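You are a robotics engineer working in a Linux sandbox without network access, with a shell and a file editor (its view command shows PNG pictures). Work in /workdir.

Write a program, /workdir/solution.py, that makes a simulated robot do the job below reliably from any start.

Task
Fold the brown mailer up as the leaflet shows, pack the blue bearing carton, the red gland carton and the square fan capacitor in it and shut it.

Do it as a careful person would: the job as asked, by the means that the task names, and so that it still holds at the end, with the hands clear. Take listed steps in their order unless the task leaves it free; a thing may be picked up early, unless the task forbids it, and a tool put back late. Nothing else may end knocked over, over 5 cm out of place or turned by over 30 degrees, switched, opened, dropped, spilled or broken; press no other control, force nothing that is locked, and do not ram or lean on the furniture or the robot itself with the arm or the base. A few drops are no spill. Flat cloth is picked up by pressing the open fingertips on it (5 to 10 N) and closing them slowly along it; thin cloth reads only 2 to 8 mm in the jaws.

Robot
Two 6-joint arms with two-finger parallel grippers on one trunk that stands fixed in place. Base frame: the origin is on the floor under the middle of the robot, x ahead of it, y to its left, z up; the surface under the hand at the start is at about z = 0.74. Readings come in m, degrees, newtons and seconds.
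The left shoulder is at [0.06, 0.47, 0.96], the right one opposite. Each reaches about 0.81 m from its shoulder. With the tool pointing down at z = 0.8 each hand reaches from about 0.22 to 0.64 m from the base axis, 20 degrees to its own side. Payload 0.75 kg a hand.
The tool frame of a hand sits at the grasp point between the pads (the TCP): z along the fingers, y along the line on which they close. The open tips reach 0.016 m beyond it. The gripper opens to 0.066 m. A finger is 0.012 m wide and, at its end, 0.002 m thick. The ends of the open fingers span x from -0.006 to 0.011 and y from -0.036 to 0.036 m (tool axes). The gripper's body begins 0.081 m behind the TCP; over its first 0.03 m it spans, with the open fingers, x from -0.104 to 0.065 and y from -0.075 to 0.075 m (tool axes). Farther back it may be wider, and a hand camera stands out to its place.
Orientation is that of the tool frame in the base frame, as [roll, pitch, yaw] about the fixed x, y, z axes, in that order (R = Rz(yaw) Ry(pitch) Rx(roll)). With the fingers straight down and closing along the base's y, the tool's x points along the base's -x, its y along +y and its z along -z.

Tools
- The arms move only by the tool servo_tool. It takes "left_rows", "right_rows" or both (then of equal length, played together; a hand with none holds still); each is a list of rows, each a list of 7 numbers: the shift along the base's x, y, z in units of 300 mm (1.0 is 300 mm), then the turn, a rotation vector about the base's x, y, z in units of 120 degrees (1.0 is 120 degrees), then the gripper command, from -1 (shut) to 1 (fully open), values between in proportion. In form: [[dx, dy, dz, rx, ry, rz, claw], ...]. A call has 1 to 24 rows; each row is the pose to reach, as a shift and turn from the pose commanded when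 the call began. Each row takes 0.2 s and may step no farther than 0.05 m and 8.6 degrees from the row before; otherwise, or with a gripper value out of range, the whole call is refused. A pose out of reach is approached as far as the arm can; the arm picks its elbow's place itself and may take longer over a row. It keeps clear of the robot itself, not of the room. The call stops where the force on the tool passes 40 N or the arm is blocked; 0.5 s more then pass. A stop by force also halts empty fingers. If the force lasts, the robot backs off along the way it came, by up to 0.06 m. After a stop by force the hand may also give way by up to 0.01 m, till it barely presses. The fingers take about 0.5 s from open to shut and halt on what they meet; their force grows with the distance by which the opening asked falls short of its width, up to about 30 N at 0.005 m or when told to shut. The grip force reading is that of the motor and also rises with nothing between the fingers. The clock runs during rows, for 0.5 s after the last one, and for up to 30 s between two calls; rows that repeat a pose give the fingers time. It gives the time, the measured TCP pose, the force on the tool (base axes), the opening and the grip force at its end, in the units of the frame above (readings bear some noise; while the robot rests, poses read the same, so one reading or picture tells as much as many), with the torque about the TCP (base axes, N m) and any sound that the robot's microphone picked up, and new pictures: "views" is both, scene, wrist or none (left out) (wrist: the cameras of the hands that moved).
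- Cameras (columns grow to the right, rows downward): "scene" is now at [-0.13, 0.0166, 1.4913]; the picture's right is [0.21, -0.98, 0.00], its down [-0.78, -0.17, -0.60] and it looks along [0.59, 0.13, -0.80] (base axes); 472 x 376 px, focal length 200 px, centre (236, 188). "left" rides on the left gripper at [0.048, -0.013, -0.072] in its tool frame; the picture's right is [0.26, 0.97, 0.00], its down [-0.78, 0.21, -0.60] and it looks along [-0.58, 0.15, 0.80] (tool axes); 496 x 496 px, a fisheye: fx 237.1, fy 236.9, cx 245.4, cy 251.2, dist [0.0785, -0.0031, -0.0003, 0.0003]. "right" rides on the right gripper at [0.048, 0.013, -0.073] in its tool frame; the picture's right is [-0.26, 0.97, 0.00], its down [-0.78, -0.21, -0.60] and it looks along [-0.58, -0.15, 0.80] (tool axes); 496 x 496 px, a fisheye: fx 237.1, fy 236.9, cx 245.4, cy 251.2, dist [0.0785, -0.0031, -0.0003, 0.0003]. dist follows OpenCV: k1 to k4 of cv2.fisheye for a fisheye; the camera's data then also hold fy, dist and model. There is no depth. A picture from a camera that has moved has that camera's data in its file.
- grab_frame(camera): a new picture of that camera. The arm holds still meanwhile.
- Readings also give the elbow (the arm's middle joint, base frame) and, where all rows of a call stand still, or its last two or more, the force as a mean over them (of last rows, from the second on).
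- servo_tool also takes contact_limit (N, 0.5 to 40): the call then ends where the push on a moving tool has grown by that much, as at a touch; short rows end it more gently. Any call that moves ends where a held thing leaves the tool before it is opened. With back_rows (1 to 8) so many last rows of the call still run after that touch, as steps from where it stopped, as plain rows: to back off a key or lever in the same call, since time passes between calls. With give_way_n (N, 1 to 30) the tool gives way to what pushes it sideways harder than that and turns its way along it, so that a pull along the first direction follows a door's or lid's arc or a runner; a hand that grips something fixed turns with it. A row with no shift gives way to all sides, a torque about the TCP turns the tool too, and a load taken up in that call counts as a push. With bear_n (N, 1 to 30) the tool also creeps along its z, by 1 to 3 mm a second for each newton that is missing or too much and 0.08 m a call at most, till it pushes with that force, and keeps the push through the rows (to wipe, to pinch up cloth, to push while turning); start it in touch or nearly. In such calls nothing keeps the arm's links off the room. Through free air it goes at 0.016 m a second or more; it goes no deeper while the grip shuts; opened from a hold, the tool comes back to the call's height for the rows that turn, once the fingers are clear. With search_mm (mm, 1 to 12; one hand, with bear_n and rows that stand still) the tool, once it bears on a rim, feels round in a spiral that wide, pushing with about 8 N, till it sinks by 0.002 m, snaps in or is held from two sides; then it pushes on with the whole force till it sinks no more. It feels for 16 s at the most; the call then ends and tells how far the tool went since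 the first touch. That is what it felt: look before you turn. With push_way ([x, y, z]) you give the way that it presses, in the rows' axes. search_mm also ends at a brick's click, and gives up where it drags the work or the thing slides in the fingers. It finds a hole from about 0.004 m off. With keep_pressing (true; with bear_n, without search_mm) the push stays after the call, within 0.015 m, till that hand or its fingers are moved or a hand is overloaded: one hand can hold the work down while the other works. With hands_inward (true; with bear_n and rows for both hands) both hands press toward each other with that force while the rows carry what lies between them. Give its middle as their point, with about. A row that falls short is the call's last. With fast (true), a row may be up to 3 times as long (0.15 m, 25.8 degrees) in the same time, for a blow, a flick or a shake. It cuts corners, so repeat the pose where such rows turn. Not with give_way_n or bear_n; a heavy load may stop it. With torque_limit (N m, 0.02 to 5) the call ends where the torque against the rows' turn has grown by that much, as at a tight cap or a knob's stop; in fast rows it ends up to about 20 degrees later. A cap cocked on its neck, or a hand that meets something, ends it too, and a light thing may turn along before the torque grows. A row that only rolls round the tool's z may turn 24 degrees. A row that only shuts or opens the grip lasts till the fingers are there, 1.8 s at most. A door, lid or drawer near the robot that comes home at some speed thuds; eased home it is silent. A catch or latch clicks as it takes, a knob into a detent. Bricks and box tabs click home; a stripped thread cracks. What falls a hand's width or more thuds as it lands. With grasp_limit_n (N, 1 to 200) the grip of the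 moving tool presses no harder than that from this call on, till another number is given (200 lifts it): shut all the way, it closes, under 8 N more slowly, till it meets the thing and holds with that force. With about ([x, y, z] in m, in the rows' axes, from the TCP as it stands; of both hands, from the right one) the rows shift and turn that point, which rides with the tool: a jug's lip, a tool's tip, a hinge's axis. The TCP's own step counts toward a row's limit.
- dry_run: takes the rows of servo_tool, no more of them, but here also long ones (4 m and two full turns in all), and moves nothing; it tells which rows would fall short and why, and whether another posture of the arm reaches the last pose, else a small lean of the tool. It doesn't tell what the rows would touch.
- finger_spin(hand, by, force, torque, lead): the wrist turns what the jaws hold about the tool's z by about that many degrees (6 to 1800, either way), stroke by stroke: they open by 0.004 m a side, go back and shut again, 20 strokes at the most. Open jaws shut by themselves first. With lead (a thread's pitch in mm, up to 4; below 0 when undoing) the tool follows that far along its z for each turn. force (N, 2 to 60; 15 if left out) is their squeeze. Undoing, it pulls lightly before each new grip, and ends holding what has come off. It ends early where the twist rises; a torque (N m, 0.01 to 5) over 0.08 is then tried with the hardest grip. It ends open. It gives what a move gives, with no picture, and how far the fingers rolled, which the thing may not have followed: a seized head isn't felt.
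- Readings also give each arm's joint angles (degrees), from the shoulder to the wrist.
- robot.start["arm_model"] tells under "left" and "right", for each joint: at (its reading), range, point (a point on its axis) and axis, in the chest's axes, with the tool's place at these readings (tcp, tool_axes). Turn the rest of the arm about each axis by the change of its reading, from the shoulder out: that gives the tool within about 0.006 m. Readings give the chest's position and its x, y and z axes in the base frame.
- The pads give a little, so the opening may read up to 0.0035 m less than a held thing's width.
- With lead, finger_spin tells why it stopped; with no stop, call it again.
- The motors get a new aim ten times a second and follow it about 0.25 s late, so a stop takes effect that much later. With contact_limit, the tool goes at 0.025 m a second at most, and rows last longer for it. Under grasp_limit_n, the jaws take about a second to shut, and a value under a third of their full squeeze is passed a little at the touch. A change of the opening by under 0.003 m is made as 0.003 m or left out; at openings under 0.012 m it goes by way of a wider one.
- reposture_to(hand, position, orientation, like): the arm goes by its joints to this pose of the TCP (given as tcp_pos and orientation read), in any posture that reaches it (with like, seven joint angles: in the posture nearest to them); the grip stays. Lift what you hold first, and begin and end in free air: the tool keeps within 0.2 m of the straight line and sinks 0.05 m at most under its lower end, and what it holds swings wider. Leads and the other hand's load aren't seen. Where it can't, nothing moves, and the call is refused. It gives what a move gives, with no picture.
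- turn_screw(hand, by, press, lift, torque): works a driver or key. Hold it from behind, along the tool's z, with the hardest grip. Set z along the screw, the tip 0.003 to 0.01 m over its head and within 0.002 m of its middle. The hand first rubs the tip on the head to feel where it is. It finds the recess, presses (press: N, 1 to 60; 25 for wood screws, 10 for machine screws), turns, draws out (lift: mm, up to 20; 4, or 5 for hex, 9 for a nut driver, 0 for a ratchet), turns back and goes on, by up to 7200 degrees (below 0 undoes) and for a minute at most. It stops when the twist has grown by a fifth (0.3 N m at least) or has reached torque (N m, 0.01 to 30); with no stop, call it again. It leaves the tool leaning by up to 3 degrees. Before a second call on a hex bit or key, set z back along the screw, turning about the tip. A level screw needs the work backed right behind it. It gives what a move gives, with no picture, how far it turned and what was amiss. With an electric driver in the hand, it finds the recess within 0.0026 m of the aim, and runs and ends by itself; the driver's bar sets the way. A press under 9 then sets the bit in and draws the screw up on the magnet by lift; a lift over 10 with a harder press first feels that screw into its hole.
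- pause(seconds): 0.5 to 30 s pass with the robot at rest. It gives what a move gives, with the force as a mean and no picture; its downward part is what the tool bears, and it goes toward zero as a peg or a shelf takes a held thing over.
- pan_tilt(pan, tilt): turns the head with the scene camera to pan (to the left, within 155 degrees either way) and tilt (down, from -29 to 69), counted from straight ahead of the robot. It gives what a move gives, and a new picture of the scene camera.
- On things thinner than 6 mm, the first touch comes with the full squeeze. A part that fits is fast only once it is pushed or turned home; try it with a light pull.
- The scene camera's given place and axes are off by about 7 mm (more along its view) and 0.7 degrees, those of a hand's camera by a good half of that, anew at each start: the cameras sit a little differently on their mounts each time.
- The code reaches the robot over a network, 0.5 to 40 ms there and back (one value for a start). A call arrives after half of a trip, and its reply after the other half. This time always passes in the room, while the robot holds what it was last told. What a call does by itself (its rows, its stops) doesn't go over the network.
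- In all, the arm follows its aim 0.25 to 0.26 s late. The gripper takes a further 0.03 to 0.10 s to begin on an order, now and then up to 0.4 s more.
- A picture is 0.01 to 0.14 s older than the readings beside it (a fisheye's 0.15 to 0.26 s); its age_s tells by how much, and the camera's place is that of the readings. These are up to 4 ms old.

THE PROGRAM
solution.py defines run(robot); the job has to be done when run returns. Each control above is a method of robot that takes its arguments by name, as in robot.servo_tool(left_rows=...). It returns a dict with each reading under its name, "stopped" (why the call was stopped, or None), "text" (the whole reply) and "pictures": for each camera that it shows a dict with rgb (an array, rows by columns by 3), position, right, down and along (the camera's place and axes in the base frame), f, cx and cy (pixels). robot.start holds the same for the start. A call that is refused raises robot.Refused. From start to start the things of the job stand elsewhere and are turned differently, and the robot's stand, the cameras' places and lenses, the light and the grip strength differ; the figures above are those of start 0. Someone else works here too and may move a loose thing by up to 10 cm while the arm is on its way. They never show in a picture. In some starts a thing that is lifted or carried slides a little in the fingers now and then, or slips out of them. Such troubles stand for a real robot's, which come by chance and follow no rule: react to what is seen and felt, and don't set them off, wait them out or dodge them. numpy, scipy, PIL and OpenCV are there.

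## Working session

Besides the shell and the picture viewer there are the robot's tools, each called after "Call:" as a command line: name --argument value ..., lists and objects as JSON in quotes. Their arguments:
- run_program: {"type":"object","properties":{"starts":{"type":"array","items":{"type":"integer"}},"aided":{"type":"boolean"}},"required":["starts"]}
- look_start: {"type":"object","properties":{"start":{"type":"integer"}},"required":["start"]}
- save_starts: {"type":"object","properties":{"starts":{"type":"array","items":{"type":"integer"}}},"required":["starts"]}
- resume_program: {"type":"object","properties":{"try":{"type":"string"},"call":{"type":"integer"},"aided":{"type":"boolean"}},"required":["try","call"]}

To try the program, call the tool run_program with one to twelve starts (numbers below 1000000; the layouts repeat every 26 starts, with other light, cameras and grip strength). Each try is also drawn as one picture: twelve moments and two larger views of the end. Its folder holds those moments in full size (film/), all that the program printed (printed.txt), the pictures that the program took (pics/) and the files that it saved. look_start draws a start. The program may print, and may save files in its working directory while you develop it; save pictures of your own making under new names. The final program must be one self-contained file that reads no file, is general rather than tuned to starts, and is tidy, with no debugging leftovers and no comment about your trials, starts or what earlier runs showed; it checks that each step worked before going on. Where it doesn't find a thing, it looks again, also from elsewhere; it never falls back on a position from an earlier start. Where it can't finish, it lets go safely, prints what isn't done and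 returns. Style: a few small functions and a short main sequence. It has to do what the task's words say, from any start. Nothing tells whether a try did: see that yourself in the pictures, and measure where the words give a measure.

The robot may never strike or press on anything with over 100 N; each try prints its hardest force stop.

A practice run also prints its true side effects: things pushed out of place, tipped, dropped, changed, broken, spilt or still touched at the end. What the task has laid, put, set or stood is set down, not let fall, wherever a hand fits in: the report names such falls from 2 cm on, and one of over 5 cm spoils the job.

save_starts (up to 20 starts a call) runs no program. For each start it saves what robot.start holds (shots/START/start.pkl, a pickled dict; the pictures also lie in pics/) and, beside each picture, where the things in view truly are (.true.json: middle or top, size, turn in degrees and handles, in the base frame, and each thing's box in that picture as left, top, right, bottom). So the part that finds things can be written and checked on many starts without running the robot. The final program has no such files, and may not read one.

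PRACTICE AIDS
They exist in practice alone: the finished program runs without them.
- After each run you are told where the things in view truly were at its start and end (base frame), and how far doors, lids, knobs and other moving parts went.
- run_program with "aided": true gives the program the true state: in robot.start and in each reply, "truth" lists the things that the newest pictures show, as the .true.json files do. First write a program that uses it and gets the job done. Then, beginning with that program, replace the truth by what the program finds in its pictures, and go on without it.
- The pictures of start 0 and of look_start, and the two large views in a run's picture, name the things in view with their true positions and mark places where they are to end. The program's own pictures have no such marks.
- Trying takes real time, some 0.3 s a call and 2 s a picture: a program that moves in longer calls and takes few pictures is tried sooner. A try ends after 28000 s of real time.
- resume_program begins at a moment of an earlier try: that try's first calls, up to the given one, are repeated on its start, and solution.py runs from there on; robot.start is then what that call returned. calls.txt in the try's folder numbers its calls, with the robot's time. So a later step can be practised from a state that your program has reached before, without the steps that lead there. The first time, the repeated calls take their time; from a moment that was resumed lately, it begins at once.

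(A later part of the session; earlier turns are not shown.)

```bash
cd /workdir && sed -n 290,355p lib.py
```

```text
    """The angle of one crease at which the mailer best covers the card that the views show."""
    shades = [card_shade(pic['rgb'].astype(np.float32)) for pic, _ in views]
    scores = [sum((cover(pic, inv(camera) @ box, panel_frames({**angles, name: a})) * shade).sum() for (pic, camera), shade in zip(views, shades)) for a in choices]
    return choices[int(np.argmax(scores))]

# ---------------------------------------------------------------- the arms

TIP = np.array([3., 0, 16])
OPEN = 66.
DEAD_BAND = np.array([.2, 1.1, .45, .25, .25, .25])
STIFFNESS = np.array([1.5, 4.6, 6, .3, 1.2, .3])
JOINTS = [0, 1, 3, 4, 5, 6]
STATIONS = [([50, 150, 160], -30, -15, 0), ([-10, 150, 105], -60, 0, 0), ([100, 170, 100], -100, 0, 0),
            ([10, 140, 80], -100, 45, 0), ([70, 150, 80], -10, -15, 0), ([40, 130, 80], -80, 10, -60)]

BODY = np.array([[30, 76, -72], [30, -76, -72], [-38, 76, -72], [-38, -76, -72], [66, 0, -70], [-113, 22, -94], [-113, -22, -94]])
BULK = np.array([[[-15, -52, -20], [16, 52, 16]], [[-27, -62, -72], [30, 62, -20]], [[-38, -76, -103], [30, 76, -72]],
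                 [[30, -31, -92], [66, 31, -70]], [[-113, -22, -135], [-38, 22, -94]], [[-37, -37, -230], [37, 37, -103]]])
FINGER = np.array([[[-2, 0, 16], [8, 0, 16], [8, 2, 16], [-2, 2, 16]], [[-27, 6, -50], [26, 6, -50], [26, 30, -50], [-27, 30, -50]],
                   [[-27, 6, -66], [20, 6, -66], [20, 75, -62], [-27, 75, -66]], [[-5, 20, -32], [20, 20, -32], [20, 75, -32], [-5, 75, -32]]])
LEANS = (0, 12, -12, 25, -25, 38)

def finger_edges(width):
    """Points on the outline of both fingers as the hand's camera sees it, with tangents and outward ways."""
    out = []
    for s in (1, -1):
        a, b, inner, heel, outer, core = (np.array([x, s * (y + width / 2), z]) for x, y, z in (
            (8, 0, 16), (-1.8, 0, 16), (-23.5, 6, -44.5), (8, 2.1, 16), (16.2, 19.6, -24.5), (2, 4, 0)))
        for p, q, steps in ((a, b, np.linspace(.25, .75, 5)), (b, inner, np.linspace(.08, .9, 14)), (heel, outer, np.linspace(.08, .8, 14))):
            out += [[p + t * (q - p), unit(q - p), (p + t * (q - p) - core) * .1] for t in steps]
    return np.array(out).transpose(1, 0, 2)

class Arm:
    load = borne = np.zeros(3)
    contact = TIP

    def __init__(self, name, start):
        self.name, self.side = name, SIDE[name]
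        model, chest = start['arm_model'][name], np.array(start['chest position'])
        self.zero, self.limits = np.array(model['at'])[JOINTS], np.array(model['range'])[JOINTS]
        self.points, self.axes = (np.array(model['point'])[JOINTS] + chest) * 1000, unit(np.array(model['axis'])[JOINTS])
        self.tool = pose(Rotation.from_matrix(np.array(model['tool_axes']).T).as_matrix(), (model['tcp'] + chest) * 1000)
        self.offsets, self.bias, self.grip = np.zeros(6), np.array([0, -1., 0, 0, 0, 0]), OPEN
        self.read(start)
        self.mount = inv(self.reading) @ stated_camera(start['pictures'][name])
        self.mount[:3, 3] = 48.3, -12.8 * self.side, -73
        self.command, self.aim, self.trail = self.reading, self.q, np.zeros(6)

    def forward(self, q, jacobian=False):
        T, points, axes = np.eye(4), [], []
        for point, axis, angle in zip(self.points, self.axes, q - self.zero):
            points.append(apply(T, point))
            axes.append(T[:3, :3] @ axis)
            T = T @ about(point, axis * angle)
        T = T @ self.tool
        if jacobian:
            return T, np.vstack([np.transpose(axes), np.radians(np.cross(axes, T[:3, 3] - points).T)])
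        return T

    def inverse(self, X, q, spare=0):
        weights = np.array([3, 3, 3, 1, 1, 1])
        for _ in range(25):
            T, J = self.forward(q, True)
            e, J = np.r_[turn_of(X[:3, :3] @ T[:3, :3].T), X[:3, 3] - T[:3, 3]] * weights, J * weights[:, None]
            if abs(e).max() < .01:
                break
```

```bash
cd /workdir && sed -n 1,300p job.py
```

```text
from dev import *
OTHER = {'left': 'right', 'right': 'left'}
UP = np.array([0, 0, 1.])
WALLS = {'front': -1, 'back': 1}
BENCH = 390.0

class Stuck(Exception):
    pass

# ---------------------------------------------------------------- poses by the mailer

def each(path):
    return {hand: path(hand) for hand in HANDS}

def raised(X, height):
    return pose(p=height * UP) @ X

def backed(X, length):
    return X @ pose(p=[0, 0, -length])

def finger(width=OPEN):
    """The tip of the finger that lies lowest when a hand leans in from its side; with a negative width, the other one."""
    return TIP + [0, width / 2, 0]

def place(c, hand, at, lean=0, heading=90, roll=-90, point=TIP, tilt=0):
    """A hand's pose by the mailer's axes, mirrored for the right hand; at heading 90 it leans in from its own side, at 0 from the front."""
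    s = SIDE[hand]
    R = hand_at(np.zeros(3), -heading * s, lean, roll * s)[:3, :3] @ turn([0, -tilt, 0])
    return c.box @ pose(R, np.multiply(at, [1, s, 1]) - R @ (point * [1, s, 1]))

def where(c, hand, point=TIP):
    s = SIDE[hand]
    return apply(inv(c.box) @ c.arms[hand].pose, point * [1, s, 1]) * [1, s, 1]

def on_panel(c, hand, name, u, w, off=0, **angles):
    """Where a point of the blank's underside gets to, by the hand's mirrored axes, with the creases at these angles."""
    s, full = SIDE[hand], lambda key: key if key in PANELS else f'{hand} {key}'.replace('_', ' ')
    frames = panel_frames({**c.angles, **{full(key): angle for key, angle in angles.items()}})
    return apply(frames[full(name)], [u, s * w, -off]) * [1, s, 1]

def side_arc(u, hinge, radius, angle):
    a = np.radians(angle)
    return np.array([u, hinge + radius * np.cos(a), CARD / 2 + radius * np.sin(a)])

def stand_by(c, hand):
    c.move(**{hand: place(c, hand, [-60, 200, 130], 35)})

def lookout(hand, variant=0):
    x, y, z, yaw = ((330, 460, 220, -20), (400, 330, 260, -70), (440, 480, 240, 30))[variant % 3]
    return hand_at([x, y * SIDE[hand], TABLE + z], yaw * SIDE[hand])

def withdraw(c, variant=0):
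    c.move(250, **each(lambda hand: (lookout(hand, variant), OPEN)))

def press(c, force, *hands):
    for hand in hands:
        c.arms[hand].load = -force * UP
    c.move(hold=4, **{hand: (None, None) for hand in hands})

# ---------------------------------------------------------------- finding the blank and making room

def find_blank(c):
    """Find the flat blank and calibrate both arms and the scene camera on it."""
    for hand in HANDS:
        c.jump(hand, lookout(hand))
    for pan in (0, 0, 20, -20):
        c.take(c.robot.pan_tilt(pan=pan, tilt=54))
        scene = c.view('scene')
        c.box, score = search_mailer(scene, {}, np.array([380, 0]), 280, np.arange(-60, 61, 3))
        say('blank', score, c.box[:2, 3], yaw_of(c.box))
        if score > .25:
            surveyed = c.survey()
            withdraw(c)
            if surveyed:
                return c.align_scene()
    raise Stuck('the flat mailer was not found')

def slide(c, x):
    """Drag the mailer with two fingertips to the middle of the table, square to the robot."""
    goal = planar(x, 0, 0)
    for _ in range(4):
        if apart(c.box, goal) < 14:
            return
        u, shift = np.interp(c.box[0, 3], [260, 380], [40, -10]), np.clip(c.box[1, 3] / 2, -90, 90)
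        both = lambda box, z: each(lambda hand: box @ inv(c.box) @ place(c, hand, [u, 130 - shift * SIDE[hand], z], 25))
        c.move(**{hand: (X, 0) for hand, X in both(c.box, 70).items()})
        c.go(**both(c.box, 10))
        if c.look(HANDS) < 12:
            c.move(30, 0, **both(c.box, 2))
            for arm in c.arms.values():
                arm.load = -5 * UP
            c.move(**both(c.box, 2))
            c.move(60, **each(lambda hand: [both(blend(c.box, goal, s), 2)[hand] for s in (.25, .5, .75, 1)]))
            for arm in c.arms.values():
                arm.load = np.zeros(3)
            c.box = goal
        c.move(**each(lambda hand: [raised(c.arms[hand].target, z) for z in (0, 10, 80)]))
        c.look(HANDS)
    if apart(c.box, goal) > 40:
        raise Stuck('the mailer would not slide into place')

# ---------------------------------------------------------------- handling the items

def spot_item(c, name, wrong=()):
    """Find an item roughly, by the best sighting of the three cameras that lies off the leaflet and off the places found empty."""
    barred = lambda P: ((P[..., 0] > c.depth - 10) & (abs(P[..., 1]) < 250)) + sum(norm(P - spot, axis=-1) < 30 for spot in wrong)
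    sightings = [search_item(c.bare_view(camera), name, np.array([460, y]), (250, size), 4, barred=barred)
                 for camera, y, size in (('scene', 0, 660), ('left', 360, 300), ('right', -360, 300))]
    say('spot', name, *[np.r_[score * 100, X[:2, 3]] for X, score in sightings], item_truth(c, name))
    return max(sightings, key=lambda sighting: sighting[1])[0]

def touches_mailer(c, X, margin=8):
    frames = panel_frames(c.angles)
    P = np.vstack([apply(inv(X) @ c.box @ frames[name], points[:, :3]) for name, points in RIMS.items()])
    return any(((P > low - margin) & (P < high + margin)).all(1).any() for low, high in BULK)

def grasps(c, hand, name, leans, worst=8):
    """Ways to hold an item by two of its sides, each as the hand's pose in the item's frame; the best first."""
    arm, item, found = c.arms[hand], c.items[name], []
    others = [other[:3, 3] for key, other in c.items.items() if key != name]
    for yaw in range(90, 450, 90 if ITEMS[name][1] == ITEMS[name][2] else 180):
        for lean in leans:
            hold = hand_at([0, 0, 4.5], yaw, lean)
            (q, easy), (_, easy_above) = arm.solve(item @ hold), arm.solve(item @ backed(hold, 60))
            body = apply(item @ hold, BODY)
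            crowded = sum(norm(apply(item @ hold, finger(w)) - other) < 48 for other in others for w in (OPEN, -OPEN))
            crowded += ((body[:, 0] > c.depth - 15) & (abs(body[:, 1]) < 330)).any()
            crowded += 2 * any(touches_mailer(c, item @ backed(hold, length)) for length in (0, 35)) + 9 * touches_mailer(c, item @ backed(hold, 70))
            if crowded <= worst and easy and easy_above and not ((body[:, 0] < 185) & (body[:, 2] < TABLE + 105)).any():
                found.append((abs(lean) + abs(q[5]) / 10 + 50 * crowded, hold))
    return [hold for _, hold in sorted(found, key=lambda pair: pair[0])]

def close_in(c, name):
    """Bring the nearer hand over an item and measure its place from there; tells which hand."""
    wrong = []
    for attempt in range(9):
        hand = HANDS[int(c.items[name][1, 3] < 0)]
        holds = grasps(c, hand, name, LEANS)
        if holds:
            c.swing(hand, c.items[name] @ backed(holds[0], 70), OPEN)
            seen, score = search_item(c.bare_view(hand), name, c.items[name][:2, 3], 50, 1)
            say('close', name, score * 100, seen[:2, 3], yaw_of(seen), item_truth(c, name))
            if score > .5:
                shift, c.items[name] = norm((seen - c.items[name])[:3, 3]), seen
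                if shift < 25:
                    return hand
                continue
        wrong.append(c.items[name][:3, 3])
        c.swing(hand, lookout(hand))
        withdraw(c, attempt)
        c.items[name] = spot_item(c, name, wrong[-2:])
        withdraw(c)
    raise Stuck(f'the {name} was not found within reach')

def holds_item(c, hand, name):
    return abs(c.arms[hand].width - ITEMS[name][1] + 1) < 4

def pick(c, hand, name, hold):
    """Take an item up a little; tells the hand's pose in the item's frame, or None if it isn't held."""
    arm, width = c.arms[hand], ITEMS[name][1]
    c.swing(hand, c.items[name] @ backed(hold, 50), OPEN)
    seen, score = search_item(c.bare_view(hand), name, c.items[name][:2, 3], 16, 1)
    say('pick', name, score * 100, seen[:2, 3], yaw_of(seen), item_truth(c, name))
    if score < .5:
        return None
    period = 90 if width == ITEMS[name][2] else 180
    item = c.items[name] = planar(*seen[:2, 3], yaw_of(c.items[name]) + (yaw_of(seen @ inv(c.items[name])) + period / 2) % period - period / 2)
    c.go(80, **{hand: item @ backed(hold, 24)})
    c.move(50, **{hand: item @ hold})
    say('down', apply(inv(item) @ arm.pose, TIP))
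    if arm.pose[2, 3] < arm.target[2, 3] + 5:
        c.squeeze = 18
        c.move(hold=5, **{hand: (None, 0)})
        say('grip', arm.width)
        if holds_item(c, hand, name):
            c.carrying = True
            held = inv(item) @ arm.pose
            c.move(80, **{hand: raised(item @ hold, 26)})
            if holds_item(c, hand, name):
                return held
    release(c, hand, OPEN)

def release(c, hand, width):
    c.squeeze, c.carrying = 200, False
    c.move(hold=3, **{hand: (None, width)})
    c.move(**{hand: backed(c.arms[hand].target, 70)})

def in_the_way(c, p, x):
    """Whether a point of the table lies where the hands will work, or where the blank will pass on its way there."""
    swept = np.vstack([apply(blend(c.box, planar(x, 0, 0), s), FLAT_RIM[::3, :3]) for s in np.linspace(.15, 1, 7)])
    return abs(p[1]) < (415 if abs(p[0] - BENCH) < 105 else 335) or norm(swept[:, :2] - p[:2], axis=1).min() < 48

def parking(c, hand, name, hold, scene, x):
    """The free spot nearest to the hand's side of the work, where it can set the item down."""
    rgb, P = top_view(*scene, (430, 450 * SIDE[hand]), (220, 200), 5, TABLE)
    bare = (colours(rgb)['green'] > .1) | (norm(P - c.items[name][:3, 3], axis=2) < 50)
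    room = cv2.distanceTransform(bare.astype(np.uint8), cv2.DIST_L2, 5)[8:-8:2, 8:-8:2] * 5
    spots = P[8:-8:2, 8:-8:2].reshape(-1, 3)
    for k in np.argsort(norm(spots[:, :2] - [400, 440 * SIDE[hand]], axis=1) + 20 * np.maximum(65 - room.ravel(), 0)):
        spot = planar(*spots[k, :2], yaw_of(c.items[name]))
        if not in_the_way(c, spots[k], x) and c.arms[hand].solve(spot @ hold)[1]:
            return spot

def park(c, name, x):
    """Carry an item, low over the table, to a free spot beside the work."""
    for _ in range(6):
        scene = c.view('scene')
        hand = close_in(c, name)
        for hold in grasps(c, hand, name, LEANS):
            spot = parking(c, hand, name, hold, scene, x)
            if spot is not None:
                break
        else:
            break
        held = pick(c, hand, name, hold)
        if held is not None:
            c.move(120, **{hand: raised(spot @ held, 26)})
            if holds_item(c, hand, name):
                c.move(50, **{hand: raised(spot @ held, .5)})
            c.items[name] = c.arms[hand].pose @ inv(held)
            c.items[name] = planar(*c.items[name][:2, 3], yaw_of(c.items[name]))
            release(c, hand, OPEN)
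            close_in(c, name)
        c.swing(hand, lookout(hand))
        if held is not None and not in_the_way(c, c.items[name][:3, 3] + [0, 12 * SIDE[hand], 0], x):
            return
    raise Stuck(f'the {name} could not be moved out of the way')

def make_room(c):
    """Clear the items from the work and lay the blank there, short of the leaflet."""
    c.depth = free_depth(c.view('scene'))
    x = np.clip(c.depth - 305, 290, BENCH)
    c.items = {name: spot_item(c, name) for name in ITEMS}
    for name in sorted(ITEMS, key=lambda name: -abs(c.items[name][1, 3])):
        if in_the_way(c, c.items[name][:3, 3] - [0, 10 * np.sign(c.items[name][1, 3]), 0], x):
            park(c, name, x)
    mark(c, 'parked')
    c.look()
    slide(c, x)
    c.survey()

# ---------------------------------------------------------------- folding

def pry_up(c, hand, name, u, edge, angle, tilt=0):
    """Press one finger on the card, shut the other on a flap's edge, and tip the hand over."""
    arm, gap = c.arms[hand], 3
    corner = np.array([5. * (tilt > 0), 0, 0])
    at = lambda z, a=0, width=OPEN: place(c, hand, [u, edge + gap - OPEN, z], 1.8 - a, point=finger(-width) + corner, tilt=tilt)
    c.move(**{hand: (at(70), OPEN)})
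    for force in (14, 16, 18, 18):
        c.go(**{hand: (at(12), OPEN)})
        c.look([hand])
        c.go(40, .7, **{hand: at(6)})
        c.move(20, 0, **{hand: at(2.5)})
        arm.contact = finger(-OPEN * arm.side) + corner
        press(c, force, hand)
        c.squeeze, arm.grip = 4, 0
        c.move(hold=6, **{hand: at(2.5, 0, OPEN - gap)})
        say('shut', arm.width, where(c, hand, finger(-arm.width) + corner), where(c, hand, finger(arm.width) + corner))
        for a in (3, 12, angle):
            if arm.width > 55:
                c.move(**{hand: at(2.5, a, arm.width)})
        say('tipped', arm.width, where(c, hand, finger(-arm.width) + corner), where(c, hand, finger(arm.width) + corner), c.reply[hand + '_contact_force'])
        lifted = arm.width > 50
        c.squeeze, arm.grip, arm.load = 200, OPEN if lifted else arm.width, np.zeros(3)
        c.move(hold=5, **{hand: (None, None)})
        c.move(**{hand: [raised(arm.target, 20), (at(70), OPEN)]})
        arm.contact = TIP
        if lifted:
            c.angles[name] = .55 * angle - 5
            return stand_by(c, hand)
    raise Stuck(f'the {name} would not lift')

def ear_grip(c, hand, wall, angle, depth=10, radius=42):
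    """The pose that holds an ear near its crease, from the side, when its wall stands at `angle`."""
    s, ear = SIDE[hand], f'{hand} {wall} ear'
    along = hand_at(np.zeros(3), -90 * s, 45 + angle / 45 + 12 * (wall == 'back') * np.sin(np.radians(angle)))[:3, 2]
    bend = np.degrees(np.arctan(panel_frames({wall: angle})[wall][:3, 2] @ along / (s * along[1])))
    c.angles.update({wall: angle, ear: bend})
    E = panel_frames(c.angles)[ear]
    return c.box @ tool(apply(E, [WALLS[wall] * (56.5 + radius), s * (95 + depth), CARD / 2]), along, -s * E[:3, 2])

def pinch_ears(c, wall):
    at = lambda hand, r, a, width, z=0: (place(c, hand, side_arc((98.5 - 6 * (r > 30)) * WALLS[wall], 95, r, a) + z * UP, 45 + 10 * (a < 20), point=finger(width)), width)
    c.move(**each(lambda hand: at(hand, 75, 0, OPEN, 60)))
    c.go(**each(lambda hand: at(hand, 66, 0, OPEN, 8)))
    c.look(HANDS, [f'{hand} {wall} ear' for hand in HANDS])
    c.go(40, **each(lambda hand: at(hand, 58, 0, OPEN, 3)))
    c.move(60, **each(lambda hand: [at(hand, 41, 6, OPEN), at(hand, 41, 35, 40), at(hand, 24, 33, 16)]))
    snap(c, 'fork', HANDS)
    c.move(40, **each(lambda hand: (ear_grip(c, hand, wall, 0), 12)))
    c.move(hold=4, **each(lambda hand: (None, 0)))
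    snap(c, 'pinch', HANDS)

def roll_wall(c, wall, most=160):
    flip = lambda: [c.jump(hand, place(c, hand, [60, 220, 130], 50), True) for hand in HANDS if wall == 'back']
    flip()
    pinch_ears(c, wall)
    arc = lambda a, b: each(lambda hand: [ear_grip(c, hand, wall, t) for t in np.linspace(a, b, int(abs(b - a) / 9) + 2)[1:]])
    c.move(**arc(0, most))
```

```bash
cd /workdir && sed -n 300,562p job.py; cat dev.py; cat solution.py
```

```text
    c.move(**arc(0, most))
    snap(c, 'press', ('scene', 'left'))
    c.move(**arc(most, 90))
    c.move(hold=3, **each(lambda hand: (None, 24)))
    c.move(**each(lambda hand: backed(c.arms[hand].target, 70)))
    c.look(HANDS, [wall, *(f'{hand} {wall} ear' for hand in HANDS)])
    snap(c, 'free', ('scene', 'left'))
    c.move(**each(lambda hand: place(c, hand, [60 * WALLS[wall], 240, 130], 50)))
    flip()

def fold_wall(c, wall):
    for hand in HANDS:
        pry_up(c, hand, f'{hand} {wall} ear', 80 * WALLS[wall], 147.3, 33, tilt=30 * (wall == 'back'))
    mark(c, wall + 'pried')
    roll_wall(c, wall)

def hold_down(c, hand, u, w, lean=20, force=12, **how):
    c.move(**{hand: (place(c, hand, [u, w, 90], lean, **how), 0)})
    c.go(**{hand: place(c, hand, [u, w, 8], lean, **how)})
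    c.move(30, 0, **{hand: place(c, hand, [u, w, 2.5], lean, **how)})
    press(c, force, hand)

def wall_grip(c, hand, angle):
    """The pose that holds the back wall by its end, under the lid's wing."""
    s, lean = SIDE[hand], np.radians(65)
    return c.box @ panel_frames({'back': angle})['back'] @ tool([102, s * 85, CARD / 2], [-np.cos(lean), -s * np.sin(lean), 0], [0, 0, -s])

def hold_back_wall(c, hand, angle):
    c.swing(hand, raised(backed(wall_grip(c, hand, c.angles['back']), 85), 10), 32)
    c.go(80, **{hand: wall_grip(c, hand, c.angles['back'])})
    c.move(hold=4, **{hand: (None, 0)})
    c.arms[hand].load = -7 * UP
    c.move(**{hand: wall_grip(c, hand, angle)})
    c.angles['back'] = angle

def sweep_back_ear(c, hand, most=165):
    poke = lambda bend, out=40, up=0: place(c, hand, on_panel(c, hand, 'back ear', 90, 95 + out, 4, back_ear=bend) + up * UP, 54, tilt=np.interp(bend, [0, 100, 160], [2, 8, 18]))
    c.move(**{hand: (poke(-25, 75, 15), 0)})
    c.go(**{hand: poke(-28)})
    c.move(100, **{hand: [poke(bend) for bend in np.linspace(-10, most, 12)]})
    snap(c, 'swept', ('scene', hand))
    c.move(**{hand: [poke(bend) for bend in (135, 110, 85, 60, 45)] + [poke(30, 70, 50)]})
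    c.angles[hand + ' back ear'] = 86

def pinch_front_ear(c, hand):
    """Sweep the ear round with one finger and pinch it to the front wall with the other."""
    at = lambda u, width, w, z=28: (place(c, hand, [u, w, z], 35, roll=180, point=finger(width)), width)
    c.swing(hand, *at(-88, 0, 150, 90))
    c.go(**{hand: at(-88, 0, 139)})
    c.move(80, **{hand: [at(-66, 0, 139), at(-66, 22, 137), at(-66, 42, 125), at(-66, 48, 103)]})
    snap(c, 'round', ('scene', hand))
    c.move(80, **{hand: [at(-66, 42, 78), at(-64, 24, 62)]})
    c.squeeze = 12
    c.move(hold=4, **{hand: (at(-59, 6, 60)[0], 0)})
    snap(c, 'pinch', ('scene', hand))
    c.squeeze = 200
    c.move(80, **{hand: [at(-59, 22, 62), at(-59, 34, 80), at(-59, 38, 102), at(-72, 50, 116), at(-72, 50, 150, 90)]})
    c.angles[hand + ' front ear'] = 86

def side_grip(c, hand, outer, fold, reach=36, lean=None, width=None):
    """The upper fingertip on the inner wall and the lower one on the outer wall, or as near to it as `lean` and `width` allow."""
    top = min(.47 * fold, 64)
    upper = on_panel(c, hand, 'inner', -12, 168.2 + reach, outer=outer, top=top, inner=fold - top)
    lower = on_panel(c, hand, 'outer', -12, 127.7, outer=outer)
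    if lean is None:
        lean, width = np.degrees(np.arctan2(upper[2] - lower[2], lower[1] - upper[1])), norm(upper - lower)
    return place(c, hand, upper, lean, point=finger(-width), tilt=np.interp(lean, [10, 45], [20, 6])), width

def side_path(c, hand):
    return [side_grip(c, hand, *a) for a in (
        (0, 4, 50, 45, 0), (8, 20, 44, 45, 0), (30, 30, 42, 47, 0), (45, 36, 40, 49, 20), (60, 44, 37, 50, 54), (80, 60, 36, 50, 60),
        (90, 90), (90, 112), (90, 135), (90, 155), (90, 170), (90, 180))]

def roll_side(c, hand):
    c.move(**{hand: (place(c, hand, [-12, 245, 60], 45), 0)})
    c.go(**{hand: place(c, hand, [-12, 240, 7], 45)})
    for k, p in enumerate(side_path(c, hand)):
        c.move(60, **{hand: p})
        if k > 5: snap(c, str(k), ('scene', hand))
    c.move(hold=4, **{hand: (None, 0)})
    snap(c, 'shut', ('scene', hand))
    c.move(**{hand: side_grip(c, hand, 90, 180, 39, -6, 9)[0]})
    snap(c, 'drawn', ('scene', hand))

def lock_side(c, hand):
    """Rock the pinched side wall till both its tabs click into their slots."""
    arm = c.arms[hand]
    pivot = where(c, hand, finger(arm.width))
    rock = lambda lean: c.move(hold=3, **{hand: (place(c, hand, pivot, lean, point=finger(arm.width), tilt=20), 0)})
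    for lean in (2, 8, 0, -7, 4, 11, -2, -10, 14, -13):
        if c.clicks < 2:
            rock(lean)
            snap(c, f'rock{lean}', ('scene',))
    rock(1)

def square_up(c):
    """With both side walls in the hands, draw the tray to the place where it is packed."""
    goal = planar(BENCH - 30, 0, 0)
    for arm in c.arms.values():
        arm.load = np.zeros(3)
    c.move(40, **each(lambda hand: goal @ inv(c.box) @ c.arms[hand].target))
    c.box = goal

def seat_sides(c):
    """Press both side walls down on their tabs."""
    top = lambda z: each(lambda hand: (place(c, hand, [-15, 85, z], 45, roll=-60), 0))
    let_go(c, *HANDS)
    c.move(**top(90))
    c.go(**top(72))
    c.move(30, **top(65))
    press(c, 12, *HANDS)
    press(c, 0, *HANDS)
    c.move(**top(90))
    c.move(**each(lambda hand: place(c, hand, [-60, 200, 130], 35)))

def let_go(c, *hands):
    for hand in hands:
        c.arms[hand].load = np.zeros(3)
    c.move(hold=3, **{hand: (None, 26) for hand in hands})
    c.move(**{hand: backed(c.arms[hand].target, 70) for hand in hands})

# ---------------------------------------------------------------- packing

SPOTS = {'square fan capacitor': (28, 0, -25), 'blue bearing carton': (-16, -32, -4), 'red gland carton': (-16, 32, -4)}

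def carry_in(c, hand, name):
    """Carry the held item round the lid and over a side wall, and set it down in the mailer."""
    (u, v, lean), s = SPOTS[name], SIDE[hand]
    at = lambda u, v, z, lean=lean: c.box @ hand_at([u, v, CARD + 4.5 + z], 180, lean)
    steps = (lambda: c.swing(hand, at(-40, 270 * s, 30, 0)), c.look, lambda: c.move(**{hand: [at(-35, 200 * s, 80, -4), at(u - 20, v, 80)]}),
             lambda: c.go(60, **{hand: at(u - 4, v, 62)}), lambda: c.go(60, **{hand: at(u, v, 22)}))
    for step in steps:
        step()
        if not holds_item(c, hand, name):
            return False
    for z in (12, 0):
        if c.arms[hand].pose[2, 3] < c.arms[hand].target[2, 3] + 3:
            c.move(30, **{hand: at(u, v, z)})
    c.squeeze, c.carrying = 200, False
    c.move(hold=3, **{hand: (None, ITEMS[name][1] + 9)})
    c.move(80, **{hand: at(u - 10 * (lean < -10), v, 80)})
    snap(c, 'laid', (hand, 'scene'))
    say(item_truth(c, name))
    c.move(**{hand: [at(u - 25, v, 90), at(-40, 270 * s, 100, 0)]})
    return True

def pack(c, name):
    for attempt in range(6):
        hand = close_in(c, name)
        holds = grasps(c, hand, name, SPOTS[name][2:], attempt)
        if not holds:
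            park(c, name, BENCH)
        elif pick(c, hand, name, holds[0]) is not None:
            done = carry_in(c, hand, name)
            c.squeeze, c.carrying = 200, False
            c.swing(hand, lookout(hand), OPEN)
            if done:
                del c.items[name]
                return
    raise Stuck(f'the {name} could not be packed')

# ---------------------------------------------------------------- shutting the lid

def tuck_grip(c, hand, bend):
    """The pose that holds the tuck flap by its end, from the side, when it is bent by `bend`."""
    s = SIDE[hand]
    return c.box @ panel_frames({**c.angles, 'tuck': bend})['tuck'] @ tool([263, s * 62, CARD / 2], [0, -s, 0], [0, 0, s])

def bend_tuck(c, hand):
    c.swing(hand, backed(tuck_grip(c, hand, c.angles['tuck']), 100), 26)
    c.look([hand], ['lid', 'tuck'])
    X = tuck_grip(c, hand, c.angles['tuck'])
    c.go(100, **{hand: [backed(X, 45), X]})
    c.move(hold=4, **{hand: (None, 0)})
    c.arms[hand].load = -5 * UP
    c.move(**{hand: [tuck_grip(c, hand, bend) for bend in np.arange(0, 136, 15)]})
    snap(c, 'tuck', ('scene', hand))
    c.move(**{hand: [tuck_grip(c, hand, bend) for bend in (115, 95, 74)]})
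    c.angles['tuck'] = 72
    let_go(c, hand)

def wing_grip(c, hand, lid, bend):
    """The pose that holds a wing of the lid by its outer edge, tipped outward as far as the pinch allows."""
    s, lean, wing = SIDE[hand], np.radians(72 - .9 * max(lid, 0)), hand + ' wing'
    grip = tool([198, s * 131, CARD / 2], [-np.cos(lean), -s * np.sin(lean), 0], [0, 0, -s], TIP - [0, 0, 12])
    return c.box @ panel_frames({**c.angles, 'lid': lid, wing: bend})[wing] @ grip @ about(TIP, [s * np.interp(bend, [60, 89, 98], [0, 4, 10]), 0, 0])

def turn_wrist_over(c, hand):
    c.swing(hand, place(c, hand, [0, 280, 150], 60, roll=-45))
    c.jump(hand, c.arms[hand].target, True)

def lead_wings_in(c):
    """Pinch both wings, turn them forward together and draw the lid down by them till they are between the walls."""
    for hand in HANDS:
        turn_wrist_over(c, hand)
        c.swing(hand, backed(wing_grip(c, hand, 0, 0), 80), 36)
    c.look(HANDS, ['lid', 'tuck'])
    c.go(100, **each(lambda hand: [backed(wing_grip(c, hand, c.angles['lid'], 0), length) for length in (40, 0)]))
    c.move(hold=4, **each(lambda hand: (None, 0)))
    c.box = planar(BENCH + 35, 0, 0)
    c.move(60, **each(lambda hand: wing_grip(c, hand, 0, 0)))
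    snap(c, 'held', ('scene', 'left'))
    for arm in c.arms.values():
        arm.load = -2 * UP
    c.move(**each(lambda hand: [wing_grip(c, hand, 0, bend) for bend in np.linspace(0, 84, 8)]))
    for arm in c.arms.values():
        arm.load = np.array([0, -3 * arm.side, -2])
    c.move(**each(lambda hand: wing_grip(c, hand, 0, 98)))
    c.squeeze = 8
    c.move(60, **each(lambda hand: [wing_grip(c, hand, lid, bend) for lid, bend in ((10, 98), (20, 98), (30, 98), (40, 96), (50, 93))]))
    snap(c, 'down', ('scene', 'left'))
    c.squeeze = 200
    for arm in c.arms.values():
        arm.load = -1 * UP
    c.move(**each(lambda hand: wing_grip(c, hand, 50, 89)))
    c.angles.update({'lid': 50, 'tuck': 55, 'left wing': 89, 'right wing': 89})

def leave_wing(c, hand):
    X = c.arms[hand].target
    c.arms[hand].load = np.zeros(3)
    c.move(hold=4, **{hand: (None, 26)})
    c.move(60, **{hand: [pose(p=shift) @ X for shift in ([-36, 0, 10], [-44, 40 * SIDE[hand], 22])]})
    c.move(**{hand: place(c, hand, [-40, 200, 130], 66, 30, 0)})
    turn_wrist_over(c, hand)

def corner_grip(c, hand, lid, bend):
    """One fingertip on the lid and the other on the tuck flap, either side of their crease."""
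    back, front = (on_panel(c, hand, name, 229.5 + r, 30, lid=lid, tuck=bend) for name, r in (('lid', -30), ('tuck', 30)))
    width, lean = norm(back - front), np.degrees(np.arctan2(back[2] - front[2], back[0] - front[0]))
    return place(c, hand, (back + front) / 2, lean, 0, 90, tilt=12), width

def cage_lid(c, hand):
    """Set the open fingers astride the lid's front crease, so that the lid can't spring up."""
    stand_by(c, hand)
    c.look([hand], ['lid', 'tuck'])
    X, width = corner_grip(c, hand, c.angles['lid'], c.angles['tuck'])
    c.swing(hand, raised(X, 45), width)
    c.go(**{hand: raised(X, 10)})
    c.arms[hand].load = -2 * UP
    c.move(30, **{hand: X})
    snap(c, 'corner', ('scene', hand))

def tuck_in(c, hand):
    """Squeeze the tuck flap under the lid, lower it behind the front wall and press the lid home."""
    start = np.array([c.angles['lid'], c.angles['tuck']])
    c.move(30, **{hand: [corner_grip(c, hand, *a) for a in np.linspace(start, [52, 112], 4)[1:]]})
    for bend in (122, 131, 140, 150):
        c.move(30, **{hand: corner_grip(c, hand, 53, bend)})
        c.angles['lid'] = 53
        c.look([OTHER[hand]], ['lid'], {'tuck': np.arange(80, 150, 5)})
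        snap(c, f'bend{bend}', ('scene', 'left'))
        if c.angles['tuck'] > 113:
            break
    for lid in (60, 66, 72):
        c.move(40, **{hand: corner_grip(c, hand, lid, bend)})
        snap(c, f'lid{lid}', ('left',))
    on_lid = lambda lid, lean, width: (place(c, hand, on_panel(c, hand, 'lid', 201, 30, lid=lid), lean, 0, 90, finger(-width), 12), width)
    c.move(40, **{hand: [on_lid(74, 30, 45), on_lid(82, 15, 62), on_lid(91, 8, 62)]})
    press(c, 10, hand)
    snap(c, 'pressed', ('scene', 'left'))
    press(c, 0, hand)
    c.move(**{hand: backed(c.arms[hand].target, 70)})
    c.angles.update({'lid': 88, 'tuck': 90})
import pickle, glob, os, numpy as np
from lib import *
np.set_printoptions(suppress=True,precision=1,linewidth=200)
class Rec:
    """wraps the robot: counts calls, keeps a log"""
    def __init__(s,robot,n=0): s._r=robot; s.n=n; s.start=robot.start; s.Refused=robot.Refused; s.log=[]; s.truth=None
    def __getattr__(s,k):
        f=getattr(s._r,k)
        def g(**a):
            r=f(**a); s.n+=1
            if r.get('truth'): s.truth=r['truth']
            return r
        return g
def key(r): return (round(r['t'],1),tuple(r['left_joint angles']),tuple(r['right_joint angles']))
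def mark(c,name):
    rob=c.robot; c.take(rob.pause(seconds=.5)); c.robot=None
    pickle.dump((key(c.reply),rob.n,c),open(f'ck_{name}.pkl','wb')); c.robot=rob
    print('MARK',name,'call',rob.n,'t',c.reply['t'])
def begin(robot):
    if robot.start['t']<0.01: return Cell(Rec(robot)),None
    for f in sorted(glob.glob('/workdir/runs/*/ck_*.pkl'),reverse=True):
        k,n,c=pickle.load(open(f,'rb'))
        if abs(k[0]-robot.start['t'])<.25 and np.allclose(k[1]+k[2],key(robot.start)[1]+key(robot.start)[2],atol=1.6):
            c.robot=Rec(robot,n); c.take(robot.start); print('resumed',f); return c,os.path.basename(f)[3:-4]
    raise Exception('no checkpoint',key(robot.start))
SH={'brown mailer ':'','left ':'L','right ':'R',' wall':'',' ear':'E','lid wing':'wing',' flap':'','wall ':''}
def truth(c):
    out={}
    for t in c.robot.truth or []:
        n=t['name']
        if 'now' in t:
            for a,b in SH.items(): n=n.replace(a,b)
            out[n]=t['now']
        elif n=='brown mailer': out['box']=(t['centre'],t['yaw']+90,t['tilt'])
    return out
def tipof(c,h): return apply(inv(c.box)@c.arms[h].pose,TIP)
def snap(c,tag,cams=('scene',)):
    T={}; pics={}
    for cam in cams:
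        pics[cam]=(c.bare_view if tag=='item' else c.view)(cam); T.update(truth(c))
    c.nsnap=getattr(c,'nsnap',0)+1
    pickle.dump((pics,c.box,{h:(a.pose,a.width) for h,a in c.arms.items()},T,dict(c.angles)),open(f'snap_{c.nsnap:03d}_{tag}.pkl','wb'))
    print(tag,'L',tipof(c,'left'),round(c.arms['left'].width,1),'R',tipof(c,'right'),round(c.arms['right'].width,1),' '.join(f'{k}={v}' for k,v in T.items() if k=='box' or abs(v)>1))
    return T
_take=Cell.take
def take(self,reply):
    _take(self,reply)
    odd=[l[:150] for l in reply['text'].split('\n') if 'out of reach' in l or l.startswith('stopped') or 'sound' in l or 'hear' in l]
    if odd: print('   !!',reply['t'],odd)
    big={h[0]:np.r_[reply[h+'_contact_force']].round() for h in HANDS if norm(reply[h+'_contact_force'])>LOUD[0]}
    if big and 'grab' not in reply['text'][:40]: print('   F',reply['t'],*[f'{k}{v}' for k,v in big.items()])
LOUD=[28]
Cell.take=take
_look=Cell.look
def short(n):
    for a,b in SH.items(): n=n.replace(a,b)
    return n
def look(c,*a,**k):
    d=_look(c,*a,**k); T=truth(c); b=T.pop('box',None)
    e=np.r_[c.box[:2,3]-np.array(b[0][:2])*1000,yaw_of(c.box)-b[1]] if b else ''
    say('look',*[h[0] for h in (a[0] if a else ())],'n',getattr(c,'count',0),'moved',d,np.r_[c.box[:2,3],yaw_of(c.box)],'err',e,' '.join(f'{short(n)}={v:.0f}/{T.get(short(n),"?")}' for n,v in c.angles.items() if abs(v-T.get(short(n),v))>3))
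    return d
Cell.look=look
def item_truth(c,name):
    for t in c.robot.truth or []:
        if t['name']==name: return np.r_[np.array(t['centre'])*1000,t['yaw'],t['tilt']]
import sys; sys.path.insert(0,'/workdir')
from job import *
def run(robot):
    c,at=begin(robot)
    leave_wing(c,'right')
    cage_lid(c,'right')
    leave_wing(c,'left')
    stand_by(c,'left')
    c.look(['left'],['lid','tuck'])
    snap(c,'caged',('scene','left'))
    mark(c,'caged')
    tuck_in(c,'right')
    stand_by(c,'right')
    c.look(HANDS,['lid'])
    snap(c,'end',('scene','left','right'))
    mark(c,'shut')
```

```bash
cd /workdir && cat fake.py; cat show.py; ls runs; ls runs/043_start25; cat explore.py
```

```text
"""offline kinematic check of solution.run from a checkpoint"""
import os,sys,pickle,glob,numpy as np,lib,dev
from lib import *
def boxpts(x,y,z,n=4): return np.stack(np.meshgrid(np.linspace(*x,n),np.linspace(*y,2*n),np.linspace(*z,n)),-1).reshape(-1,3)
def parts(w,side):
    F=[]
    for s in (1,-1):
        sec=np.array([[16,-2,8,0,2],[-20,-15,16,3.6,19],[-40,-22,24,5.6,25],[-55,-27,30,6,27],[-72,-27,30,6,28]],float)
        for z in np.arange(16,-73,-4):
            x0,x1,y0,y1=[np.interp(-z,-sec[:,0],sec[:,k]) for k in (1,2,3,4)]
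            F+=[[x,s*(y+w/2),z] for x in np.linspace(x0,x1,4) for y in (y0,y1)]
    return {'finger':np.array(F),'rail':boxpts((-38,30),(-76,76),(-103,-72),6),'fish':boxpts((30,66),(-13*side-18,-13*side+18),(-92,-70)),
            'd405':np.vstack([boxpts((-113,-60),(-22,22),(-135,-94)),boxpts((-60,-38),(-22,22),(-115,-95))]),'wrist':boxpts((-37,37),(-30,30),(-230,-103),5)}
def panel_gap(P,name):
    q=OUTLINES[name]; near=np.flatnonzero(abs(P[:,2]-1.5)<25)
    if not len(near): return 99
    d=np.array([-cv2.pointPolygonTest(q,(float(P[i,0]),float(P[i,1])),True) for i in near])
    return np.hypot(np.maximum(d,0),np.maximum(abs(P[near,2]-1.5)-1.5,0)).min()
def gaps(box,angles,X,w,side,skip=0):
    out={}; F=panel_frames(angles)
    for k,P in parts(w,side).items():
        P=P[P[:,2]<16-skip]
        for n in PANELS:
            g=panel_gap(apply(inv(box@F[n])@X,P),n)
            if g<8: out[k+'/'+n]=round(g)
    return out
class FakeRobot:
    n=0; truth=[dict(name='brown mailer',centre=0,yaw=0,tilt=0)]
    def pause(s,**k): return None
def install(c,verbose=False):
    from scipy.spatial import cKDTree
    st={'t':0}
    def commands(self,arm,steps,hold):
        out=[]
        for X,grip in steps:
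            q=arm.inverse(X,arm.aim+arm.offsets,8)-arm.offsets
            out.append((X,grip,q,abs(q-arm.aim).max())); arm.aim,arm.grip=q,grip
        return out
    def play(self,cmds):
        import traceback
        fr=[f for f in traceback.extract_stack() if f.filename.endswith(('job.py','solution.py'))][-1]
        warn={}
        def note(k,v,lo=True):
            warn[k]=round(float((min if lo else max)(warn.get(k,v),v)))
        for i in range(len(next(iter(cmds.values())))):
            st['t']+=.2; pts={}
            for h,a in self.arms.items():
                if h in cmds:
                    X,g,q,dq=cmds[h][i]; a.q=q; a.width=(g if self.squeeze>10 or g>0 else 62); e=norm((a.pose-X)[:3,3])+norm(turn_of(a.pose@inv(X)))
                    if e>1: note(h[0]+' IK',e,0)
                    if abs(q[4])<12: note(h[0]+' q6',abs(q[4]))
                    if dq>14: note(h[0]+' dq',dq,0)
                    m=np.minimum(q-a.limits[:,0],a.limits[:,1]-q)
                    if m.min()<4: note(h[0]+f' lim{m.argmin()}',m.min())
                pts[h]={k:apply(a.pose,P) for k,P in parts(a.width,a.side).items()}
                if h in cmds:
                    for k,P in pts[h].items():
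                        if k!='finger' and P[:,2].min()<TABLE+9: note(h[0]+' table '+k,P[:,2].min()-TABLE)
                        d=np.hypot(np.maximum(P[:,0]-170,0),np.maximum(P[:,2]-830,0)).min()
                        if d<15: note(h[0]+' plate '+k,d)
                    if verbose:
                        for k,g in gaps(self.box,self.angles,a.pose,a.width,a.side,25).items(): note(h[0]+' '+k,g)
            d=cKDTree(np.vstack(list(pts['left'].values()))).query(np.vstack(list(pts['right'].values())))[0].min()
            if d<25: note('hands',d)
        if warn: print(f'  {fr.name}:{fr.lineno}',warn)
        return True
    def jump(self,name,X,flip=False):
        a=self.arms[name]; q=a.inverse(X,a.q+a.offsets)
        if flip: q=np.r_[q[:3], q[3] % 360 - 180, -q[4], q[5] % 360 - 180]
        a.aim=a.q=a.inverse(X,q)-a.offsets; print('jump',name,a.q)
    def look(self,cams=(),free=(),search={}):
        for k,v in search.items(): self.angles[k]=v[-2] if v[-1]>60 else v[len(v)//2]
        return 0
    Cell.commands,Cell.play,Cell.jump,Cell.look=commands,play,jump,look
    Cell.go=lambda self,speed=150,within=1.5,**p:self.move(speed,**p)
    Cell.take=lambda self,r:None
    Cell.push=lambda self,speed=0,most=0,within=0,**k:(self.move(**k),{})[1]
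    dev.snap=lambda *a,**k:{}
    dev.mark=lambda c,n:print('MARK',n,round(st['t']))
    dev.say=lib.say=lambda *a:None
    c.robot=FakeRobot()
    import job
    truth={'square fan capacitor':planar(488,-165,-101),'blue bearing carton':planar(398,440,112),'red gland carton':planar(571,367,108)}
    truth.update(eval(os.environ.get('ITEMS','{}')))
    job.spot_item=lambda c,n,w=():c.items.get(n,truth[n]) if getattr(c,'faked',0) else truth[n]
    job.search_item=lambda view,n,centre,*a:(c.items[n],1)
    job.holds_item=lambda *a:True
    Cell.bare_view=Cell.view=lambda s,n:None
    job.top_view=lambda *a:top_view({'rgb':np.zeros((9,9,3),np.uint8)+np.uint8(TABLE_COLOUR),'f':0,'cx':4,'cy':4},np.eye(4),*a[-4:])
    Cell.view=lambda s,n:()
    job.item_truth=lambda *a:None
    for a in c.arms.values(): a.q=a.aim
if __name__=='__main__':
    f=sorted(glob.glob(f'runs/*/ck_{sys.argv[1]}.pkl'))[-1]; c=pickle.load(open(f,'rb'))[2]
    dev.begin=lambda r:(c,sys.argv[1])
    install(c,'-v' in sys.argv)
    if '-b' in sys.argv: c.box=planar(*eval(sys.argv[sys.argv.index('-b')+1]))
    import solution; solution.run(c.robot)
import sys,glob,pickle,numpy as np,cv2
from PIL import Image
from lib import *
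def wire(im,pic,cam,box,ang,k):
    F=panel_frames(ang)
    for n,q in OUTLINES.items():
        for a,b in zip(q,np.roll(q,-1,0)):
            Q=np.c_[np.linspace(a,b,8),np.full(8,1.5)]
            cv2.polylines(im,[(((project(pic,apply(inv(cam)@box@F[n],Q))+.5)*k-.5)*16).astype(np.int32)],False,(255,0,255),1,cv2.LINE_AA,4)
def show(run,sel=None,cols=4,size=400,cams=None,out='v/a.png'):
    ims=[]
    for f in sorted(glob.glob(f'runs/{run}*/snap_*.pkl')):
        n=int(f.split('snap_')[1][:3])
        if sel and n not in sel: continue
        pics,box,arms,T,ang=pickle.load(open(f,'rb'))
        for cam,(pic,C) in pics.items():
            if cams and cam not in cams: continue
            im=np.clip(pic['rgb'],0,255).astype(np.uint8)
            if cam=='scene':
                x,y=project(pic,apply(inv(C)@box,[30,0,40])).astype(int); r=int(pic['f']*.3)
                im=cv2.copyMakeBorder(im,200,200,200,200,0)[y-r+200:y+r+200,x-r+200:x+r+200]
            else: im=im[::-1,::-1]
            im=cv2.resize(np.ascontiguousarray(im),(size,size),interpolation=cv2.INTER_CUBIC if im.shape[0]<size else cv2.INTER_AREA)
            cv2.putText(im,f.split('snap_')[1][:-4]+' '+cam[0],(2,12),0,.45,(255,255,0)); ims.append(im)
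    ims+=[np.zeros_like(ims[0])]*(-len(ims)%cols)
    Image.fromarray(np.vstack([np.hstack(ims[i:i+cols]) for i in range(0,len(ims),cols)])).save(out)
if __name__=='__main__':
    a=sys.argv+[None]*5
    show(a[1],eval(a[2]) if a[2] else None,int(a[3] or 4),int(a[4] or 400),a[5])
003_start0
004_start0
005_start12
006_start12
007_start12
008_start12
009_start12
010_start12
011_start12
012_start12
013_start12
014_start12
015_start12
016_start12
017_start12
018_start12
019_start12
020_start12
021_start12
022_start12
023_start12
024_start12
025_start12
026_start12
027_start25
028_start25
029_start25
030_start25
031_start25
032_start25
033_start25
034_start25
035_start25
036_start25
037_start25
038_start25
039_start25
040_start25
041_start25
042_start25
043_start25
calls.txt
ck_caged.pkl
ck_shut.pkl
film
film.png
pics
printed.txt
snap_075_corner.pkl
snap_076_caged.pkl
snap_077_bend122.pkl
snap_078_bend131.pkl
snap_079_bend140.pkl
snap_080_bend150.pkl
snap_081_lid60.pkl
snap_082_lid66.pkl
snap_083_lid72.pkl
snap_084_pressed.pkl
snap_085_end.pkl
solution.py
"""clearance search for hand orientations"""
import pickle,glob,numpy as np,cv2
from job import *
from fake import parts
from scipy.spatial import cKDTree
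from scipy.ndimage import distance_transform_edt
DT={}
for n,q in OUTLINES.items():
    m=np.ones((800,800),np.uint8); cv2.fillPoly(m,[np.round((q+400)[:,::-1]*16).astype(np.int32)],0,shift=4); DT[n]=distance_transform_edt(m)
def dense(w,side):
    P=parts(w,side); out={}
    from fake import boxpts
    P['rail']=boxpts((-38,30),(-76,76),(-103,-72),12); P['d405']=np.vstack([boxpts((-113,-60),(-22,22),(-135,-94),7),boxpts((-60,-38),(-22,22),(-115,-95))]); P['fish']=boxpts((30,66),(-13*side-18,-13*side+18),(-92,-70),6)
    return P
_c={}
def clear(angles,X,w,side,skip=6,ignore=(),others=None):
    """X in the box frame; min gap and what"""
    k=(round(w),side)
    if k not in _c:
        P=dense(w,side); _c[k]=(np.vstack(list(P.values())),np.concatenate([[n]*len(p) for n,p in P.items()]))
    P,lab=_c[k]; m=P[:,2]<=16-skip; P=apply(X,P[m]); lab=lab[m]; F=panel_frames(angles); best=(99,'')
    nf=lab!='finger'
    d=P[nf,2]; i=d.argmin()
    if d[i]<best[0]: best=(d[i],lab[nf][i]+'/table')
    for n in PANELS:
        sel=nf if n in ignore or (angles.get(n,0)==0 and abs(F[n][2,2]-1)<1e-6) else slice(None)
        Q=apply(inv(F[n]),P[sel]); ij=np.clip(np.round(Q[:,:2]+400).astype(int),0,799)
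        d=np.hypot(DT[n][ij[:,0],ij[:,1]],np.maximum(abs(Q[:,2]-1.5)-1.5,0)); i=d.argmin()
        if d[i]<best[0]: best=(d[i],lab[sel][i]+'/'+n)
    if others is not None:
        d=others.query(P)[0]; i=d.argmin()
        if d[i]<best[0]: best=(d[i],lab[i]+'/hand')
    return round(float(best[0])),str(best[1])
def load(name='slid'):
    c=pickle.load(open(sorted(glob.glob(f'runs/*/ck_{name}.pkl'))[-1],'rb'))[2]; c.box=planar(390,0,0); return c
def joints(c,hand,X,seed=None):
    a=c.arms[hand]
    if seed is None:
        q=a.inverse(place(c,hand,[0,100,100],20),np.array([30.*-a.side*-1*0+a.q[0],30,100,40*np.sign(a.q[3]),50,0]))
        A=a.forward(q)
        for s in (.25,.5,.75): q=a.inverse(blend(A,X,s),q)
        seed=q
    q=a.inverse(X,seed); return q,norm((a.forward(q)-X)[:3,3])+norm(turn_of(a.forward(q)@inv(X)))
def cloud(c,hand,X,w): return cKDTree(apply(inv(c.box)@X,np.vstack(list(dense(w,SIDE[hand]).values()))))
```

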